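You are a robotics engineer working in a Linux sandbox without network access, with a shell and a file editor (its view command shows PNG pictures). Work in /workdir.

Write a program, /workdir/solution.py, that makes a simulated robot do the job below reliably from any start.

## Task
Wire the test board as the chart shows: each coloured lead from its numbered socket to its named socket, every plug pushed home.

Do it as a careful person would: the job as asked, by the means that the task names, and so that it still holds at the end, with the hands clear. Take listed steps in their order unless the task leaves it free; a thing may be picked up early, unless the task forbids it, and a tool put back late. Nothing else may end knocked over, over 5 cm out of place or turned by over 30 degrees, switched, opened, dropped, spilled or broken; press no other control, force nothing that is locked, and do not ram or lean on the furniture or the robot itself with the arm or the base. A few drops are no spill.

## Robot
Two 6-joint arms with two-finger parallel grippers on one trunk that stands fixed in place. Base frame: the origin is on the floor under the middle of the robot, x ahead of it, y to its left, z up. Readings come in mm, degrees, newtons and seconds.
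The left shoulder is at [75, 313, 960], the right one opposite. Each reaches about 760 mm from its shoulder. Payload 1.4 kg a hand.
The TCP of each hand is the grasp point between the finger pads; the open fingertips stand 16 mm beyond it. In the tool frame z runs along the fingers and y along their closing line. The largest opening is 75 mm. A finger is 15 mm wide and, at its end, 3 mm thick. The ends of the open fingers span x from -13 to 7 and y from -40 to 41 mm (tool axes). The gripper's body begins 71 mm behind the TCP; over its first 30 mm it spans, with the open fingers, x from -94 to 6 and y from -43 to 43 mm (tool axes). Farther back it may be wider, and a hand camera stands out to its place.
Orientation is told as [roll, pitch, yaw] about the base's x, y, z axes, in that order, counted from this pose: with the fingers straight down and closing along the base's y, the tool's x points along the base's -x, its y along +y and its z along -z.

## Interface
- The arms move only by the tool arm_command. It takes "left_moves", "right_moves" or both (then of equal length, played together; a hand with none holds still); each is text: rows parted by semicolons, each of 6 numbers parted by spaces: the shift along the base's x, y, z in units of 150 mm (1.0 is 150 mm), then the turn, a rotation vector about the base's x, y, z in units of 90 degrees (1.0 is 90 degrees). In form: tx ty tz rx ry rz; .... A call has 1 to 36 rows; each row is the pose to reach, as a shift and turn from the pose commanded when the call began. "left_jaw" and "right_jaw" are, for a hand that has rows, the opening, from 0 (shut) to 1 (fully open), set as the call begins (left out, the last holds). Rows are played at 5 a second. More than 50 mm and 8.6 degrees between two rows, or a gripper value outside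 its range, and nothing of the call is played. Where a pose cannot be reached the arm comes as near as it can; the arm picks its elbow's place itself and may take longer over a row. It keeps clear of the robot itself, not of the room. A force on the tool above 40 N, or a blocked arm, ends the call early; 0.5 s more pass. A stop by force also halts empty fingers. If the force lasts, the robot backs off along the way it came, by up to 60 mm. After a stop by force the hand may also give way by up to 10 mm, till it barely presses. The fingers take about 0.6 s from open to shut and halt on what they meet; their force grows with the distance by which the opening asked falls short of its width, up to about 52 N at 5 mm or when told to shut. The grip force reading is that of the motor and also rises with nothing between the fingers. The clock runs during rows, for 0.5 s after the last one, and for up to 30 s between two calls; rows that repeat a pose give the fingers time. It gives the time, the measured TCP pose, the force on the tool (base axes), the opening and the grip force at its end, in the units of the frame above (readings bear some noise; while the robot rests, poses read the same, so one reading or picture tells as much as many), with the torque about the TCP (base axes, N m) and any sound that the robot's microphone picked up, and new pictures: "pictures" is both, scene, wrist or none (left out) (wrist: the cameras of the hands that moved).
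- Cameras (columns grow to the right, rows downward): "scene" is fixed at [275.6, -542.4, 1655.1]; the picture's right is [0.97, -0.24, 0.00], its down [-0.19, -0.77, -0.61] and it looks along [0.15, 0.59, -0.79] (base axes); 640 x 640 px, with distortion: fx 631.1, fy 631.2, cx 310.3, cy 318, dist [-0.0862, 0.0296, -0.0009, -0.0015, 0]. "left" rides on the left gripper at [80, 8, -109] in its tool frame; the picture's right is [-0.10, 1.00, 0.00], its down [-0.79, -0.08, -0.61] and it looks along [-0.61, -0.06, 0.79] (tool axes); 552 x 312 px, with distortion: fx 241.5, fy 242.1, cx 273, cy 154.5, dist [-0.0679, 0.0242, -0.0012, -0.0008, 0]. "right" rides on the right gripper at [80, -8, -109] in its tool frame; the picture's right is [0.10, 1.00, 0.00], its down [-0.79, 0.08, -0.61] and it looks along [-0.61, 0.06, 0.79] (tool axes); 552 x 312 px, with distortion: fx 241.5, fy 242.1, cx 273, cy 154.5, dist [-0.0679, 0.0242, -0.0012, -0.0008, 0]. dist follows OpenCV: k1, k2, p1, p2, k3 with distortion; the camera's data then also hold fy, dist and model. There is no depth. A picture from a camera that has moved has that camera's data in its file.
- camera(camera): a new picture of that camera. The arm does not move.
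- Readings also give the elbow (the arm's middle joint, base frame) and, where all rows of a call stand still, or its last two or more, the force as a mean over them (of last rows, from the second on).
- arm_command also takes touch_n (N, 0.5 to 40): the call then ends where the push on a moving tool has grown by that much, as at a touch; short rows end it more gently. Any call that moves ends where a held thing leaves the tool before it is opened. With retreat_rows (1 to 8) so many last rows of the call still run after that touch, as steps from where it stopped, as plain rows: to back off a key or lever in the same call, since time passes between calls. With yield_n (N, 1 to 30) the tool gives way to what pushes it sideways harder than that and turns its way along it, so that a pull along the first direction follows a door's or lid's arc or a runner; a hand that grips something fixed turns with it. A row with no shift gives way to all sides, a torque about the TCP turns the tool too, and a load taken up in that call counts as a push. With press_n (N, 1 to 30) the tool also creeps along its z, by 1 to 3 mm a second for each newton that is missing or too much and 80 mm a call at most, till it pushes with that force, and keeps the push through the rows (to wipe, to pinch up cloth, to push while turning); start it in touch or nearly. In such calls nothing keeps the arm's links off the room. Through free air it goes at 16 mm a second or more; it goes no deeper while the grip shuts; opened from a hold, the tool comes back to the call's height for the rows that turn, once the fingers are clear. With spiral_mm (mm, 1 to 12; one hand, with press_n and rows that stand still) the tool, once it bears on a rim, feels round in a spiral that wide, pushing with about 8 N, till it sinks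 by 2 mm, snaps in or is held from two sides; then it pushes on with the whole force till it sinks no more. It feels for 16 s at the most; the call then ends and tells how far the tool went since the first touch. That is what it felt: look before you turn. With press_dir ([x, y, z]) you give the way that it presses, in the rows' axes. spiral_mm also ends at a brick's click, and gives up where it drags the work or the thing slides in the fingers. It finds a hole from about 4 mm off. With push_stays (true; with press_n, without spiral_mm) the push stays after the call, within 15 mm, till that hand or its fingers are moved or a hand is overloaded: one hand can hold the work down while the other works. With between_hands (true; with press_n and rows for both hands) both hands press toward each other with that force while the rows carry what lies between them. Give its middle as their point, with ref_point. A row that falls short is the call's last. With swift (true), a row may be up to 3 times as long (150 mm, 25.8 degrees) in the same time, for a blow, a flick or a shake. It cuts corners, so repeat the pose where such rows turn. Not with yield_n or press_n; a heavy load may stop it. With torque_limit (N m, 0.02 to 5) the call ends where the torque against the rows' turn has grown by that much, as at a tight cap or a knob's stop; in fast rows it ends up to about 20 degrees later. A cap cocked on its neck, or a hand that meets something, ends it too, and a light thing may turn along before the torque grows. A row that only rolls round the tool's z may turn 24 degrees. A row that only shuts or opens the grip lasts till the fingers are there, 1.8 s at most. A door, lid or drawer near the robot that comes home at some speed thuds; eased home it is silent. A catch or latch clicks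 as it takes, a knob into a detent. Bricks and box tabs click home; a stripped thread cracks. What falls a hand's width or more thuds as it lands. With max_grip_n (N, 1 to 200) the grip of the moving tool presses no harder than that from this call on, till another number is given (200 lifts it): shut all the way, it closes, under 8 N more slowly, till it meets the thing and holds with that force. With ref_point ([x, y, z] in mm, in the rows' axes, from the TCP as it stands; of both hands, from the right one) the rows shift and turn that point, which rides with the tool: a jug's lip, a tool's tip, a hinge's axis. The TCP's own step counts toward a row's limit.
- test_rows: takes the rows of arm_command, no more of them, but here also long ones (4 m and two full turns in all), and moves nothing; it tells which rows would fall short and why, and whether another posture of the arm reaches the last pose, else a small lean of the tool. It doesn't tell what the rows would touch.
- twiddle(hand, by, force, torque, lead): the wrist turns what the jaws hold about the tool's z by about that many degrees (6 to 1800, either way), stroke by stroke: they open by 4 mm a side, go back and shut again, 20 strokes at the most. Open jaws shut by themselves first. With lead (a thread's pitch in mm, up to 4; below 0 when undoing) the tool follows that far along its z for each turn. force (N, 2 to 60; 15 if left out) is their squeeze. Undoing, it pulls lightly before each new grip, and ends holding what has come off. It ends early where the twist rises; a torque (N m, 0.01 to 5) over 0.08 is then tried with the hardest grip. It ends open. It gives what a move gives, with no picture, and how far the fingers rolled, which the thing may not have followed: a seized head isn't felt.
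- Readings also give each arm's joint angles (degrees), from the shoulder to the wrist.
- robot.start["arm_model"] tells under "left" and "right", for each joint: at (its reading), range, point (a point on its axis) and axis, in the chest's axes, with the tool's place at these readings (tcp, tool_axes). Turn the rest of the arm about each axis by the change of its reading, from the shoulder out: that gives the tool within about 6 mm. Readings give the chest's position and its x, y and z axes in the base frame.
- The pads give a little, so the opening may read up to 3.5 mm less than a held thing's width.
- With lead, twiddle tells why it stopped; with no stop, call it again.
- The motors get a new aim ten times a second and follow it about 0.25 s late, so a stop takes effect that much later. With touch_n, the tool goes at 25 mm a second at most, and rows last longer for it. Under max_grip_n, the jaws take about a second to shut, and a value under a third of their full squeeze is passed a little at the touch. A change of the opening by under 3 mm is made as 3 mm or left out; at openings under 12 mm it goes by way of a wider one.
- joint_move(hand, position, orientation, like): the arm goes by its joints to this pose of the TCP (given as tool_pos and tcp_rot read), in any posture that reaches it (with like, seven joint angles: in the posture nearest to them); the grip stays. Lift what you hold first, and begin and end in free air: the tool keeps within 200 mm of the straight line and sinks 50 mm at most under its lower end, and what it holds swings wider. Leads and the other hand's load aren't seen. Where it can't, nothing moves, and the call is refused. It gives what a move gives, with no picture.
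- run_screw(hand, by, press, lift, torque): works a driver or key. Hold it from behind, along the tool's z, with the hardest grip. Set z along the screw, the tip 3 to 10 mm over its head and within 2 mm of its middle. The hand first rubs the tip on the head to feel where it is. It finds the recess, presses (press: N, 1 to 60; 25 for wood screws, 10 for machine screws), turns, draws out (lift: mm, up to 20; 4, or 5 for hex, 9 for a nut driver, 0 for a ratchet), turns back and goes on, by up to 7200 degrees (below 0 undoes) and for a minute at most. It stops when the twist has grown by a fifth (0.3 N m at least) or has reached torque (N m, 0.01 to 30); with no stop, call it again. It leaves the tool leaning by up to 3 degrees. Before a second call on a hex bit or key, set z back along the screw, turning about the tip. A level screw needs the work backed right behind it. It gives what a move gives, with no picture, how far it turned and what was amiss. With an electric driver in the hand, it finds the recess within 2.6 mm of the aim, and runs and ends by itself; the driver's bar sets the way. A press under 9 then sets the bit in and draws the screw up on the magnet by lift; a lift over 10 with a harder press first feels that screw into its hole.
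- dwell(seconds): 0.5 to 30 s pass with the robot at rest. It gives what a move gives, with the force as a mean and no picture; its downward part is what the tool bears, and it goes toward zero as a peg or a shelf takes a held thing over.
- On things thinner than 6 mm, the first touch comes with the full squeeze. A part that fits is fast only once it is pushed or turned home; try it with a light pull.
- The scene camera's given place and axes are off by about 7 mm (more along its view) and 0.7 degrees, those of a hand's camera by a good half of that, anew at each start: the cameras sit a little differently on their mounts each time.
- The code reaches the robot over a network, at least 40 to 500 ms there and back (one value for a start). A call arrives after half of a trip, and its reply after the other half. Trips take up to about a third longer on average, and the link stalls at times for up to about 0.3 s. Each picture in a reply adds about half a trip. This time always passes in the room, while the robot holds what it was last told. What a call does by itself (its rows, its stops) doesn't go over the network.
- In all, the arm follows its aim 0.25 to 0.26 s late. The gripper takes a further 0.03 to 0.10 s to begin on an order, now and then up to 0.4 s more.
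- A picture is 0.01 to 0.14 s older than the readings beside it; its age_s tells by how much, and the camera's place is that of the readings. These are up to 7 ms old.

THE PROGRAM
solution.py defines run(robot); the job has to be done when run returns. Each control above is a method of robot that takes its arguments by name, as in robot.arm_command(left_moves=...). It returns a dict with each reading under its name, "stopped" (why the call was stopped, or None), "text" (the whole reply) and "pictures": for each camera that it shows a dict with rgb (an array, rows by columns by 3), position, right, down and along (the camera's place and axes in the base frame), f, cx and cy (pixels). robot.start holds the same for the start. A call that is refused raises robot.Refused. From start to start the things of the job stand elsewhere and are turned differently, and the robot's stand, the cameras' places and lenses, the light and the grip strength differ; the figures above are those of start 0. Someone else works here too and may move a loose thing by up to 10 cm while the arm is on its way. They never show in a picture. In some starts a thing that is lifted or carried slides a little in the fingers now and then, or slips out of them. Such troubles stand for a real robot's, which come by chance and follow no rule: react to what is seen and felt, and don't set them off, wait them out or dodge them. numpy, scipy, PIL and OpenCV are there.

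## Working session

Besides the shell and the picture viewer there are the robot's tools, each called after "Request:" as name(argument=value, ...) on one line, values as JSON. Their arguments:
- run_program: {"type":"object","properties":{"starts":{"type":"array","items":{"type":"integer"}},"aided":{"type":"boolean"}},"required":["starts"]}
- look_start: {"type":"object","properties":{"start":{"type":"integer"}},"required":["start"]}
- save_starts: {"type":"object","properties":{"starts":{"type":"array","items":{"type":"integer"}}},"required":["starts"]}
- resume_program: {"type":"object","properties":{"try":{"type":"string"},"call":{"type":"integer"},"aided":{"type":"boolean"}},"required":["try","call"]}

Start 0 reads:
t: 0.0
left_tool_pos: [239.2, 489.1, 970.0]
left_tcp_rot: [0.3, 0.2, 0.3]
left_contact_force: [0.5, 0.8, 0.6]
left_torque: [0.02, 0.01, 0.0]
left_gripper_width: 75.0
left_grasp_force: 0.1
left_joint angles: [-40.1, 4.4, 0.0, 102.3, 73.2, 90.4, -39.8]
left_elbow: [90.8, 325.9, 1223.0]
right_tool_pos: [278.3, -433.7, 968.2]
right_tcp_rot: [-0.5, 0.2, -0.4]
right_contact_force: [-0.3, -1.0, -0.3]
right_torque: [-0.02, 0.02, 0.01]
right_gripper_width: 75.0
right_grasp_force: 0.1
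right_joint angles: [-26.7, 4.9, 0.0, 102.2, 72.9, 90.5, -26.4]
right_elbow: [98.0, -319.2, 1223.0]
chest position: [-0.0, 0.3, 960.0]
chest axes: [[1.0, 0.0, 0.0], [0.0, 1.0, 0.0], [0.0, 0.0, 1.0]]
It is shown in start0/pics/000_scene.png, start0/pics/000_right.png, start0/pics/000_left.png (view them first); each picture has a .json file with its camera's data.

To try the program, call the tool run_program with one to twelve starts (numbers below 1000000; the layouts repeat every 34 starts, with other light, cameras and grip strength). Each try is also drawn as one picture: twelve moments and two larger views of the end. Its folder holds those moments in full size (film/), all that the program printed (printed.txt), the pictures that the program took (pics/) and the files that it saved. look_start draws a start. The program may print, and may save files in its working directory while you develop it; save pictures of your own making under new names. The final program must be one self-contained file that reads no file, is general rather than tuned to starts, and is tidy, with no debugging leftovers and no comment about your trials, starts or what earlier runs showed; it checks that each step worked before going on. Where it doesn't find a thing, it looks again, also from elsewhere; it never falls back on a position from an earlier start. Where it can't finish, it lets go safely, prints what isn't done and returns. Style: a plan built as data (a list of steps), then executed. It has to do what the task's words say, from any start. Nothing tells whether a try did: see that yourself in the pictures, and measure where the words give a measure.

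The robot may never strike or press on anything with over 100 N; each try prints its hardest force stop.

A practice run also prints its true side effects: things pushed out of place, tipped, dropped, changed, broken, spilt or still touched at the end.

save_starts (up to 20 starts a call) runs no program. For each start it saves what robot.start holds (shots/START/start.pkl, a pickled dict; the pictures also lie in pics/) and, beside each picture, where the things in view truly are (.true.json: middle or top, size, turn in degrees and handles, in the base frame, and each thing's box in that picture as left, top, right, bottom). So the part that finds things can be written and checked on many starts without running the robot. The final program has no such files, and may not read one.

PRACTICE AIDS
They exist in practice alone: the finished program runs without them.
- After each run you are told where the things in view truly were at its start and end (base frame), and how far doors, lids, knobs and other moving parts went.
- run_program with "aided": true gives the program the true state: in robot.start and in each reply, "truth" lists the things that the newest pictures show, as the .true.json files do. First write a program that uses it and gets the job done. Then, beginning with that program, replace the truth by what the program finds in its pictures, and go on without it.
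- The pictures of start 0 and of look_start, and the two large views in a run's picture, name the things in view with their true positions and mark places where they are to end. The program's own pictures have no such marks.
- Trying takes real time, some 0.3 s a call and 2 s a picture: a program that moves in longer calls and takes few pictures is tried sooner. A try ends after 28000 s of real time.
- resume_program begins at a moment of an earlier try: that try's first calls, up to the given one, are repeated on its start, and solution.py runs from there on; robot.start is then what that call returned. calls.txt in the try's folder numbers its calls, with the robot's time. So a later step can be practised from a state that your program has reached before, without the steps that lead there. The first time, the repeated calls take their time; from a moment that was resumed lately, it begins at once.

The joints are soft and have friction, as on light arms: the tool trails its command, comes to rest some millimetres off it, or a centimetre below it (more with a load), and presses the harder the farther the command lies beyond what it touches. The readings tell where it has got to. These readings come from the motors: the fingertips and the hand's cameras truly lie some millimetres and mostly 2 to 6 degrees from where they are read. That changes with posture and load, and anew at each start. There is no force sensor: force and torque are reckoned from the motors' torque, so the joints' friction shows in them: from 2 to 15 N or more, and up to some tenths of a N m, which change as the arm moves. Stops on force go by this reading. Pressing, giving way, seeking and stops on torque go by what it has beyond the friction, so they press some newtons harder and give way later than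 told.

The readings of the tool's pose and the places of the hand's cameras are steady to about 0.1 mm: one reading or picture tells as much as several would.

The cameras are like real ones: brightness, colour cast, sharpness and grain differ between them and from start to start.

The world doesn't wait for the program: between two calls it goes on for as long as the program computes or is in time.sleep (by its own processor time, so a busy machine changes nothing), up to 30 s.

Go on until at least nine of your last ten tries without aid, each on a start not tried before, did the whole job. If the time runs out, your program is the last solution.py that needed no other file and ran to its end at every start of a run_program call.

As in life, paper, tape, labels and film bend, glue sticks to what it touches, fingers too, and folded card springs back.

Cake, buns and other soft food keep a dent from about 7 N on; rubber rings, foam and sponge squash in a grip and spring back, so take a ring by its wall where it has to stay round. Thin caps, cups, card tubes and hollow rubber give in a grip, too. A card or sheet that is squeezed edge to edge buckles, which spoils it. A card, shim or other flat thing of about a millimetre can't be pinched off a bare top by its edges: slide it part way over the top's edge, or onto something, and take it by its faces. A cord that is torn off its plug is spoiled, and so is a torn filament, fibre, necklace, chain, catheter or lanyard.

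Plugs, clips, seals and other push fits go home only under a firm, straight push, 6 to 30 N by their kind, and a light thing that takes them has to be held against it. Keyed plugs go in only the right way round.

```bash
cd /workdir && ls -laR . | head -50 && cat start0/pics/*.json; nproc; free -g; python3 -c "import cv2, numpy, scipy; print(cv2.__version__, numpy.__version__, scipy.__version__)"; pip list 2>/dev/null
```

```text
.:
total 16
drwxr-xr-x  4 agent agent 4096 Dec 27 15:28 .
drwxr-xr-x 22 root  root  4096 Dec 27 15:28 ..
drwxr-xr-x  2 agent agent 4096 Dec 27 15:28 pics
drwxr-xr-x  3 agent agent 4096 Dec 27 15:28 start0

./pics:
total 8
drwxr-xr-x 2 agent agent 4096 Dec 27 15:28 .
drwxr-xr-x 4 agent agent 4096 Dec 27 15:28 ..

./start0:
total 12
drwxr-xr-x 3 agent agent 4096 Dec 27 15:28 .
drwxr-xr-x 4 agent agent 4096 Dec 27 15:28 ..
drwxr-xr-x 2 agent agent 4096 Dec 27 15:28 pics

./start0/pics:
total 1072
drwxr-xr-x 2 agent agent   4096 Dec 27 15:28 .
drwxr-xr-x 3 agent agent   4096 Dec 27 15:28 ..
-rw-r--r-- 1 agent agent    277 Jan  1  1970 000_left.json
-rw-r--r-- 1 agent agent 278124 Jan  1  1970 000_left.png
-rw-r--r-- 1 agent agent    274 Jan  1  1970 000_right.json
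-rw-r--r-- 1 agent agent 204961 Jan  1  1970 000_right.png
-rw-r--r-- 1 agent agent    277 Jan  1  1970 000_scene.json
-rw-r--r-- 1 agent agent 586746 Jan  1  1970 000_scene.png
{"position": [159.3, 496.5, 1079.4], "right": [0.0921, 0.9958, 0.0059], "down": [0.7901, -0.0767, 0.6082], "along": [0.6061, -0.0514, -0.7938], "f": 241.5, "cx": 273.0, "cy": 154.5, "fy": 242.1, "dist": [-0.0679, 0.0242, -0.0012, -0.0008, 0], "model": "radial", "age_s": 0.023}{"position": [198.6, -440.0, 1078.6], "right": [-0.0917, 0.9957, -0.0073], "down": [0.7902, 0.0772, 0.608], "along": [0.606, 0.05, -0.7939], "f": 241.5, "cx": 273.0, "cy": 154.5, "fy": 242.1, "dist": [-0.0679, 0.0242, -0.0012, -0.0008, 0], "model": "radial", "age_s": 0.029}{"position": [275.6, -542.4, 1655.1], "right": [0.9703, -0.2421, 0.0], "down": [-0.1916, -0.7682, -0.6109], "along": [0.1479, 0.5927, -0.7917], "f": 631.1, "cx": 310.3, "cy": 318.0, "fy": 631.2, "dist": [-0.0862, 0.0296, -0.0009, -0.0015, 0], "model": "radial", "age_s": 0.025}2
               total        used        free      shared  buff/cache   available
Mem:               3           0           3           0           0           3
Swap:              0           0           0
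4.12.0 2.3.5 1.16.1
```

View /workdir/start0/pics/000_scene.png

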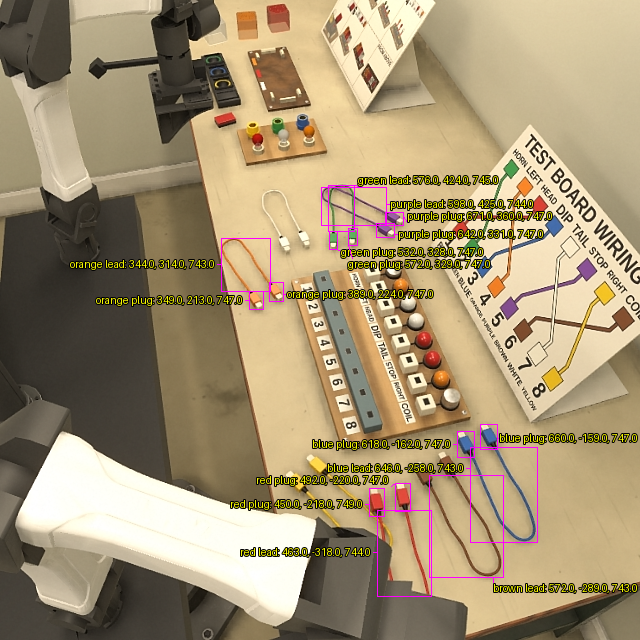

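View /workdir/start0/pics/000_right.png

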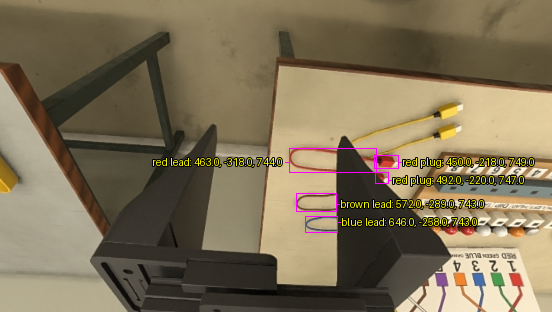

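View /workdir/start0/pics/000_left.png

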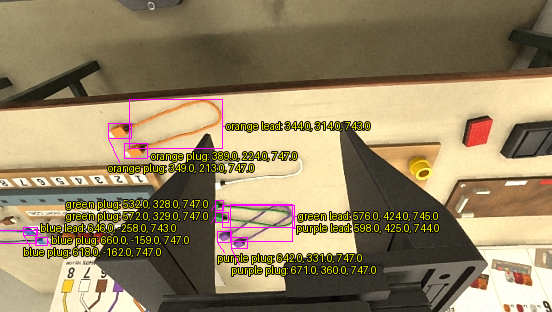

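Request:
save_starts(starts=[0,1,2,3,4,5,6,7,8,9,10,11,12,13,14,15,16,17,18,19])

```text
shots/0: start.pkl, pics/000_scene.true.json, pics/000_right.true.json, pics/000_left.true.json
shots/1: start.pkl, pics/000_scene.true.json, pics/000_right.true.json, pics/000_left.true.json
shots/2: start.pkl, pics/000_scene.true.json, pics/000_right.true.json, pics/000_left.true.json
shots/3: start.pkl, pics/000_scene.true.json, pics/000_right.true.json, pics/000_left.true.json
shots/4: start.pkl, pics/000_scene.true.json, pics/000_right.true.json, pics/000_left.true.json
shots/5: start.pkl, pics/000_scene.true.json, pics/000_right.true.json, pics/000_left.true.json
shots/6: start.pkl, pics/000_scene.true.json, pics/000_right.true.json, pics/000_left.true.json
shots/7: start.pkl, pics/000_scene.true.json, pics/000_right.true.json, pics/000_left.true.json
shots/8: start.pkl, pics/000_scene.true.json, pics/000_right.true.json, pics/000_left.true.json
shots/9: start.pkl, pics/000_scene.true.json, pics/000_right.true.json, pics/000_left.true.json
shots/10: start.pkl, pics/000_scene.true.json, pics/000_right.true.json, pics/000_left.true.json
shots/11: start.pkl, pics/000_scene.true.json, pics/000_right.true.json, pics/000_left.true.json
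shots/12: start.pkl, pics/000_scene.true.json, pics/000_right.true.json, pics/000_left.true.json
shots/13: start.pkl, pics/000_scene.true.json, pics/000_right.true.json, pics/000_left.true.json
shots/14: start.pkl, pics/000_scene.true.json, pics/000_right.true.json, pics/000_left.true.json
shots/15: start.pkl, pics/000_scene.true.json, pics/000_right.true.json, pics/000_left.true.json
shots/16: start.pkl, pics/000_scene.true.json, pics/000_right.true.json, pics/000_left.true.json
shots/17: start.pkl, pics/000_scene.true.json, pics/000_right.true.json, pics/000_left.true.json
shots/18: start.pkl, pics/000_scene.true.json, pics/000_right.true.json, pics/000_left.true.json
shots/19: start.pkl, pics/000_scene.true.json, pics/000_right.true.json, pics/000_left.true.json
```

Request:
save_starts(starts=[20,21,22,23,24,25,26,27,28,29,30,31,32,33,34,35])

```text
shots/20: start.pkl, pics/000_scene.true.json, pics/000_right.true.json, pics/000_left.true.json
shots/21: start.pkl, pics/000_scene.true.json, pics/000_right.true.json, pics/000_left.true.json
shots/22: start.pkl, pics/000_scene.true.json, pics/000_right.true.json, pics/000_left.true.json
shots/23: start.pkl, pics/000_scene.true.json, pics/000_right.true.json, pics/000_left.true.json
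shots/24: start.pkl, pics/000_scene.true.json, pics/000_right.true.json, pics/000_left.true.json
shots/25: start.pkl, pics/000_scene.true.json, pics/000_right.true.json, pics/000_left.true.json
shots/26: start.pkl, pics/000_scene.true.json, pics/000_right.true.json, pics/000_left.true.json
shots/27: start.pkl, pics/000_scene.true.json, pics/000_right.true.json, pics/000_left.true.json
shots/28: start.pkl, pics/000_scene.true.json, pics/000_right.true.json, pics/000_left.true.json
shots/29: start.pkl, pics/000_scene.true.json, pics/000_right.true.json, pics/000_left.true.json
shots/30: start.pkl, pics/000_scene.true.json, pics/000_right.true.json, pics/000_left.true.json
shots/31: start.pkl, pics/000_scene.true.json, pics/000_right.true.json, pics/000_left.true.json
shots/32: start.pkl, pics/000_scene.true.json, pics/000_right.true.json, pics/000_left.true.json
shots/33: start.pkl, pics/000_scene.true.json, pics/000_right.true.json, pics/000_left.true.json
shots/34: start.pkl, pics/000_scene.true.json, pics/000_right.true.json, pics/000_left.true.json
shots/35: start.pkl, pics/000_scene.true.json, pics/000_right.true.json, pics/000_left.true.json
```

```bash
cd /workdir && ls -la shots/0 shots/0/pics && cat shots/0/pics/000_scene.true.json && python3 -c "
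import pickle
d=pickle.load(open('shots/0/start.pkl','rb'))
for k,v in d.items():
    if k=='pictures':
        for c,p in v.items():
            print(c,{kk:(vv if kk!='rgb' else vv.shape) for kk,vv in p.items()})
    else: print(k,repr(v))
"
```

```text
shots/0:
total 2228
drwxr-xr-x  3 agent agent    4096 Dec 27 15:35 .
drwxr-xr-x 38 agent agent    4096 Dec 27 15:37 ..
drwxr-xr-x  2 agent agent    4096 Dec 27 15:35 pics
-rw-r--r--  1 agent agent 2267098 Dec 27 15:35 start.pkl

shots/0/pics:
total 1092
drwxr-xr-x 2 agent agent   4096 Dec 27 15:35 .
drwxr-xr-x 3 agent agent   4096 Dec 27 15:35 ..
-rw-r--r-- 1 agent agent    277 Jan  1  1970 000_left.json
-rw-r--r-- 1 agent agent 281832 Jan  1  1970 000_left.png
-rw-r--r-- 1 agent agent   2861 Jan  1  1970 000_left.true.json
-rw-r--r-- 1 agent agent    274 Jan  1  1970 000_right.json
-rw-r--r-- 1 agent agent 211688 Jan  1  1970 000_right.png
-rw-r--r-- 1 agent agent   2664 Jan  1  1970 000_right.true.json
-rw-r--r-- 1 agent agent    277 Jan  1  1970 000_scene.json
-rw-r--r-- 1 agent agent 588923 Jan  1  1970 000_scene.png
-rw-r--r-- 1 agent agent   2983 Jan  1  1970 000_scene.true.json
{"time_s": 0.0, "things": [{"name": "red lead", "centre": [463.0, -318.0, 744.0], "corners": [[443.0, -384.0, 743.0], [473.0, -385.0, 742.0], [490.0, -239.0, 747.0], [449.0, -238.0, 749.0]], "top_z": 750.0, "box": [377, 510, 431, 596]}, {"name": "red plug", "centre": [450.0, -218.0, 749.0], "size": [16.0, 14.0, 43.0], "yaw": -4.0, "tilt": 88, "foot_top_z": [740.0, 758.0], "box": [369, 488, 384, 516]}, {"name": "red plug", "centre": [492.0, -220.0, 747.0], "size": [16.0, 14.0, 43.0], "yaw": -6.0, "tilt": 90, "foot_top_z": [740.0, 754.0], "box": [395, 483, 410, 511]}, {"name": "green lead", "centre": [576.0, 424.0, 745.0], "corners": [[537.0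, 347.0, 747.0], [578.0, 347.0, 748.0], [608.0, 482.0, 744.0], [578.0, 489.0, 742.0]], "top_z": 748.0, "box": [328, 185, 354, 231]}, {"name": "green plug", "centre": [532.0, 328.0, 747.0], "size": [16.0, 14.0, 43.0], "yaw": 164.0, "tilt": 90, "foot_top_z": [740.0, 754.0], "box": [329, 231, 337, 249]}, {"name": "green plug", "centre": [572.0, 329.0, 747.0], "size": [16.0, 14.0, 43.0], "yaw": 162.0, "tilt": 88, "foot_top_z": [740.0, 755.0], "box": [348, 228, 357, 245]}, {"name": "blue lead", "centre": [646.0, -258.0, 743.0], "corners": [[619.0, -181.0, 747.0], [639.0, -324.0, 742.0], [664.0, -321.0, 742.0], [661.0, -178.0, 747.0]], "top_z": 747.0, "box": [470, 447, 537, 542]}, {"name": "blue plug", "centre": [618.0, -162.0, 747.0], "size": [16.0, 14.0, 43.0], "yaw": 4.0, "tilt": 90, "foot_top_z": [740.0, 754.0], "box": [457, 431, 474, 457]}, {"name": "blue plug", "centre": [660.0, -159.0, 747.0], "size": [16.0, 14.0, 43.0], "yaw": 5.0, "tilt": 90, "foot_top_z": [740.0, 754.0], "box": [480, 424, 497, 449]}, {"name": "orange lead", "centre": [344.0, 314.0, 743.0], "corners": [[313.0, 375.0, 742.0], [344.0, 232.0, 747.0], [384.0, 243.0, 747.0], [341.0, 384.0, 742.0]], "top_z": 747.0, "box": [221, 238, 270, 291]}, {"name": "orange plug", "centre": [349.0, 213.0, 747.0], "size": [16.0, 14.0, 43.0], "yaw": -165.0, "tilt": 90, "foot_top_z": [740.0, 754.0], "box": [249, 291, 263, 309]}, {"name": "orange plug", "centre": [389.0, 224.0, 747.0], "size": [16.0, 14.0, 43.0], "yaw": -165.0, "tilt": 90, "foot_top_z": [740.0, 754.0], "box": [269, 282, 283, 301]}, {"name": "purple lead", "centre": [598.0, 425.0, 744.0], "corners": [[545.0, 465.0, 743.0], [632.0, 347.0, 747.0], [661.0, 376.0, 747.0], [570.0, 487.0, 746.0]], "top_z": 747.0, "box": [321, 187, 386, 225]}, {"name": "purple plug",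 "centre": [642.0, 331.0, 747.0], "size": [16.0, 14.0, 43.0], "yaw": -147.0, "tilt": 90, "foot_top_z": [740.0, 754.0], "box": [376, 223, 394, 237]}, {"name": "purple plug", "centre": [671.0, 360.0, 747.0], "size": [16.0, 14.0, 43.0], "yaw": -147.0, "tilt": 90, "foot_top_z": [740.0, 754.0], "box": [385, 212, 403, 225]}, {"name": "brown lead", "centre": [572.0, -289.0, 743.0], "corners": [[539.0, -214.0, 747.0], [565.0, -355.0, 742.0], [594.0, -354.0, 742.0], [580.0, -207.0, 747.0]], "top_z": 747.0, "box": [429, 475, 503, 577]}]}stopped None
text 't: 0.0\nleft_tool_pos: [239.2, 489.1, 970.0]\nleft_tcp_rot: [0.3, 0.2, 0.3]\nleft_contact_force: [0.5, 0.8, 0.6]\nleft_torque: [0.02, 0.01, 0.0]\nleft_gripper_width: 75.0\nleft_grasp_force: 0.1\nleft_joint angles: [-40.1, 4.4, 0.0, 102.3, 73.2, 90.4, -39.8]\nleft_elbow: [90.8, 325.9, 1223.0]\nright_tool_pos: [278.3, -433.7, 968.2]\nright_tcp_rot: [-0.5, 0.2, -0.4]\nright_contact_force: [-0.3, -1.0, -0.3]\nright_torque: [-0.02, 0.02, 0.01]\nright_gripper_width: 75.0\nright_grasp_force: 0.1\nright_joint angles: [-26.7, 4.9, 0.0, 102.2, 72.9, 90.5, -26.4]\nright_elbow: [98.0, -319.2, 1223.0]\nchest position: [-0.0, 0.3, 960.0]\nchest axes: [[1.0, 0.0, 0.0], [0.0, 1.0, 0.0], [0.0, 0.0, 1.0]]'
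t 0.0
left_tool_pos [239.2, 489.1, 970.0]
left_tcp_rot [0.3, 0.2, 0.3]
left_contact_force [0.5, 0.8, 0.6]
left_torque [0.02, 0.01, 0.0]
left_gripper_width 75.0
left_grasp_force 0.1
left_joint angles [-40.1, 4.4, 0.0, 102.3, 73.2, 90.4, -39.8]
left_elbow [90.8, 325.9, 1223.0]
right_tool_pos [278.3, -433.7, 968.2]
right_tcp_rot [-0.5, 0.2, -0.4]
right_contact_force [-0.3, -1.0, -0.3]
right_torque [-0.02, 0.02, 0.01]
right_gripper_width 75.0
right_grasp_force 0.1
right_joint angles [-26.7, 4.9, 0.0, 102.2, 72.9, 90.5, -26.4]
right_elbow [98.0, -319.2, 1223.0]
chest position [-0.0, 0.3, 960.0]
chest axes [[1.0, 0.0, 0.0], [0.0, 1.0, 0.0], [0.0, 0.0, 1.0]]
scene {'position': array([ 275.6, -542.4, 1655.1]), 'right': array([ 0.9703, -0.2421,  0.    ]), 'down': array([-0.1916, -0.7682, -0.6109]), 'along': array([ 0.1479,  0.5927, -0.7917]), 'f': 631.1, 'cx': 310.3, 'cy': 318.0, 'fy': 631.2, 'dist': array([-0.0862,  0.0296, -0.0009, -0.0015,  0.    ]), 'model': 'radial', 'age_s': 0.025, 'rgb': (640, 640, 3)}
right {'position': array([ 198.6, -440. , 1078.6]), 'right': array([-0.0917,  0.9957, -0.0073]), 'down': array([0.7902, 0.0772, 0.608 ]), 'along': array([ 0.606 ,  0.05  , -0.7939]), 'f': 241.5, 'cx': 273.0, 'cy': 154.5, 'fy': 242.1, 'dist': array([-0.0679,  0.0242, -0.0012, -0.0008,  0.    ]), 'model': 'radial', 'age_s': 0.029, 'rgb': (312, 552, 3)}
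left {'position': array([ 159.3,  496.5, 1079.4]), 'right': array([0.0921, 0.9958, 0.0059]), 'down': array([ 0.7901, -0.0767,  0.6082]), 'along': array([ 0.6061, -0.0514, -0.7938]), 'f': 241.5, 'cx': 273.0, 'cy': 154.5, 'fy': 242.1, 'dist': array([-0.0679,  0.0242, -0.0012, -0.0008,  0.    ]), 'model': 'radial', 'age_s': 0.023, 'rgb': (312, 552, 3)}
arm_model {'left': {'at': [-40.09, 4.4, 0.0, 102.31, 73.21, 90.37, -39.82], 'range': [[-148.0, 173.0], [-88.0, 118.0], [0.0, 0.0], [2.0, 175.0], [-88.0, 88.0], [2.0, 178.0], [-118.0, 118.0]], 'point': [[60.0, 300.0, -40.9], [75.3, 312.9, 0.0], [75.3, 312.9, 0.0], [90.8, 325.9, 263.2], [283.5, 488.1, 250.2], [313.8, 513.7, 176.3], [283.5, 488.4, 140.9]], 'axis': [[0.0, 0.0, -1.0], [-0.644, 0.7651, 0.0], [0.0, 0.0, 0.0], [-0.644, 0.7651, 0.0], [-0.644, 0.7651, 0.0], [0.7651, 0.644, 0.0014], [0.0031, -0.0058, 1.0]], 'slides': [False, False, False, False, False, False, False], 'tcp': [239.1, 489.0, 10.1], 'tool_axes': [[-1.0, -0.0047, 0.0031], [-0.0047, 1.0, 0.0059], [-0.0031, 0.0058, -1.0]]}, 'right': {'at': [-26.75, 4.87, 0.0, 102.21, 72.86, 90.51, -26.37], 'range': [[-148.0, 173.0], [-88.0, 118.0], [0.0, 0.0], [2.0, 175.0], [-88.0, 88.0], [2.0, 178.0], [-118.0, 118.0]], 'point': [[60.0, -300.0, -40.9], [77.9, -309.0, 0.0], [77.9, -309.0, 0.0], [97.9, -319.1, 263.0], [322.8, -432.4, 248.4], [358.1, -450.2, 174.5], [322.7, -432.8, 139.1]], 'axis': [[0.0, 0.0, 1.0], [0.4501, 0.893, 0.0], [0.0, 0.0, 0.0], [0.4501, 0.893, 0.0], [0.4501, 0.893, 0.0], [-0.893, 0.4501, -0.001], [-0.0032, -0.0084, -1.0]], 'slides': [False, False, False, False, False, False, False], 'tcp': [278.3, -433.6, 8.3], 'tool_axes': [[-1.0, 0.0065, 0.0031], [0.0065, 0.9999, -0.0084], [-0.0032, -0.0084, -1.0]]}}
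```

```bash
cd /workdir && mkdir -p v && python3 -c "
import cv2,numpy as np
for g in range(9):
    ims=[cv2.imread(f'shots/{i}/pics/000_scene.png') for i in range(g*4,g*4+4)]
    cv2.imwrite(f'v/g{g}.png',np.vstack([np.hstack(ims[:2]),np.hstack(ims[2:])]))
im=cv2.imread('shots/0/pics/000_scene.png')
cv2.imwrite('v/z.png',cv2.resize(im[100:600,200:640],None,fx=3,fy=3,interpolation=cv2.INTER_CUBIC))
"
cat shots/0/pics/000_left.true.json; echo; cat shots/0/pics/000_right.true.json
```

```text
{"time_s": 0.0, "things": [{"name": "red lead", "centre": [463.0, -318.0, 744.0], "corners": [[443.0, -384.0, 743.0], [473.0, -385.0, 742.0], [490.0, -239.0, 747.0], [449.0, -238.0, 749.0]], "top_z": 750.0}, {"name": "red plug", "centre": [450.0, -218.0, 749.0], "size": [16.0, 14.0, 43.0], "yaw": -4.0, "tilt": 88, "foot_top_z": [740.0, 758.0]}, {"name": "red plug", "centre": [492.0, -220.0, 747.0], "size": [16.0, 14.0, 43.0], "yaw": -6.0, "tilt": 90, "foot_top_z": [740.0, 754.0]}, {"name": "green lead", "centre": [576.0, 424.0, 745.0], "corners": [[537.0, 347.0, 747.0], [578.0, 347.0, 748.0], [608.0, 482.0, 744.0], [578.0, 489.0, 742.0]], "top_z": 748.0, "box": [222, 205, 294, 227]}, {"name": "green plug", "centre": [532.0, 328.0, 747.0], "size": [16.0, 14.0, 43.0], "yaw": 164.0, "tilt": 90, "foot_top_z": [740.0, 754.0], "box": [215, 200, 223, 210]}, {"name": "green plug", "centre": [572.0, 329.0, 747.0], "size": [16.0, 14.0, 43.0], "yaw": 162.0, "tilt": 88, "foot_top_z": [740.0, 755.0], "box": [215, 212, 228, 222]}, {"name": "blue lead", "centre": [646.0, -258.0, 743.0], "corners": [[619.0, -181.0, 747.0], [639.0, -324.0, 742.0], [664.0, -321.0, 742.0], [661.0, -178.0, 747.0]], "top_z": 747.0, "box": [-10, 230, 36, 243]}, {"name": "blue plug", "centre": [618.0, -162.0, 747.0], "size":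 [16.0, 14.0, 43.0], "yaw": 4.0, "tilt": 90, "foot_top_z": [740.0, 754.0], "box": [23, 227, 37, 235]}, {"name": "blue plug", "centre": [660.0, -159.0, 747.0], "size": [16.0, 14.0, 43.0], "yaw": 5.0, "tilt": 90, "foot_top_z": [740.0, 754.0], "box": [35, 237, 47, 245]}, {"name": "orange lead", "centre": [344.0, 314.0, 743.0], "corners": [[313.0, 375.0, 742.0], [344.0, 232.0, 747.0], [384.0, 243.0, 747.0], [341.0, 384.0, 742.0]], "top_z": 747.0, "box": [129, 99, 222, 148]}, {"name": "orange plug", "centre": [349.0, 213.0, 747.0], "size": [16.0, 14.0, 43.0], "yaw": -165.0, "tilt": 90, "foot_top_z": [740.0, 754.0], "box": [108, 123, 131, 138]}, {"name": "orange plug", "centre": [389.0, 224.0, 747.0], "size": [16.0, 14.0, 43.0], "yaw": -165.0, "tilt": 90, "foot_top_z": [740.0, 754.0], "box": [124, 143, 147, 158]}, {"name": "purple lead", "centre": [598.0, 425.0, 744.0], "corners": [[545.0, 465.0, 743.0], [632.0, 347.0, 747.0], [661.0, 376.0, 747.0], [570.0, 487.0, 746.0]], "top_z": 747.0, "box": [230, 204, 292, 241]}, {"name": "purple plug", "centre": [642.0, 331.0, 747.0], "size": [16.0, 14.0, 43.0], "yaw": -147.0, "tilt": 90, "foot_top_z": [740.0, 754.0], "box": [217, 231, 231, 242]}, {"name": "purple plug", "centre": [671.0, 360.0, 747.0], "size": [16.0, 14.0, 43.0], "yaw": -147.0, "tilt": 90, "foot_top_z": [740.0, 754.0], "box": [231, 237, 247, 248]}, {"name": "brown lead", "centre": [572.0, -289.0, 743.0], "corners": [[539.0, -214.0, 747.0], [565.0, -355.0, 742.0], [594.0, -354.0, 742.0], [580.0, -207.0, 747.0]], "top_z": 747.0}]}
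{"time_s": 0.0, "things": [{"name": "red lead", "centre": [463.0, -318.0, 744.0], "corners": [[443.0, -384.0, 743.0], [473.0, -385.0, 742.0], [490.0, -239.0, 747.0], [449.0, -238.0, 749.0]], "top_z": 750.0, "box": [289, 148, 376, 172]}, {"name": "red plug", "centre": [450.0, -218.0, 749.0], "size": [16.0, 14.0, 43.0], "yaw": -4.0, "tilt": 88, "foot_top_z": [740.0, 758.0], "box": [374, 155, 398, 168]}, {"name": "red plug", "centre": [492.0, -220.0, 747.0], "size": [16.0, 14.0, 43.0], "yaw": -6.0, "tilt": 90, "foot_top_z": [740.0, 754.0], "box": [375, 172, 388, 183]}, {"name": "green lead", "centre": [576.0, 424.0, 745.0], "corners": [[537.0, 347.0, 747.0], [578.0, 347.0, 748.0], [608.0, 482.0, 744.0], [578.0, 489.0, 742.0]], "top_z": 748.0}, {"name": "green plug", "centre": [532.0, 328.0, 747.0], "size": [16.0, 14.0, 43.0], "yaw": 164.0, "tilt": 90, "foot_top_z": [740.0, 754.0]}, {"name": "green plug", "centre": [572.0, 329.0, 747.0], "size": [16.0, 14.0, 43.0], "yaw": 162.0, "tilt": 88, "foot_top_z": [740.0, 755.0]}, {"name": "blue lead", "centre": [646.0, -258.0, 743.0], "corners": [[619.0, -181.0, 747.0], [639.0, -324.0, 742.0], [664.0, -321.0, 742.0], [661.0, -178.0, 747.0]], "top_z": 747.0, "box": [305, 216, 337, 232]}, {"name": "blue plug", "centre": [618.0, -162.0, 747.0], "size": [16.0, 14.0, 43.0], "yaw": 4.0, "tilt": 90, "foot_top_z": [740.0, 754.0]}, {"name": "blue plug", "centre": [660.0, -159.0, 747.0], "size": [16.0, 14.0, 43.0], "yaw": 5.0, "tilt": 90, "foot_top_z": [740.0, 754.0]}, {"name": "orange lead", "centre": [344.0, 314.0, 743.0], "corners": [[313.0, 375.0, 742.0], [344.0, 232.0, 747.0], [384.0, 243.0, 747.0], [341.0, 384.0, 742.0]], "top_z": 747.0}, {"name": "orange plug", "centre": [349.0, 213.0, 747.0], "size": [16.0, 14.0, 43.0], "yaw": -165.0,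 "tilt": 90, "foot_top_z": [740.0, 754.0]}, {"name": "orange plug", "centre": [389.0, 224.0, 747.0], "size": [16.0, 14.0, 43.0], "yaw": -165.0, "tilt": 90, "foot_top_z": [740.0, 754.0]}, {"name": "purple lead", "centre": [598.0, 425.0, 744.0], "corners": [[545.0, 465.0, 743.0], [632.0, 347.0, 747.0], [661.0, 376.0, 747.0], [570.0, 487.0, 746.0]], "top_z": 747.0}, {"name": "purple plug", "centre": [642.0, 331.0, 747.0], "size": [16.0, 14.0, 43.0], "yaw": -147.0, "tilt": 90, "foot_top_z": [740.0, 754.0]}, {"name": "purple plug", "centre": [671.0, 360.0, 747.0], "size": [16.0, 14.0, 43.0], "yaw": -147.0, "tilt": 90, "foot_top_z": [740.0, 754.0]}, {"name": "brown lead", "centre": [572.0, -289.0, 743.0], "corners": [[539.0, -214.0, 747.0], [565.0, -355.0, 742.0], [594.0, -354.0, 742.0], [580.0, -207.0, 747.0]], "top_z": 747.0, "box": [296, 193, 336, 211]}]}
```

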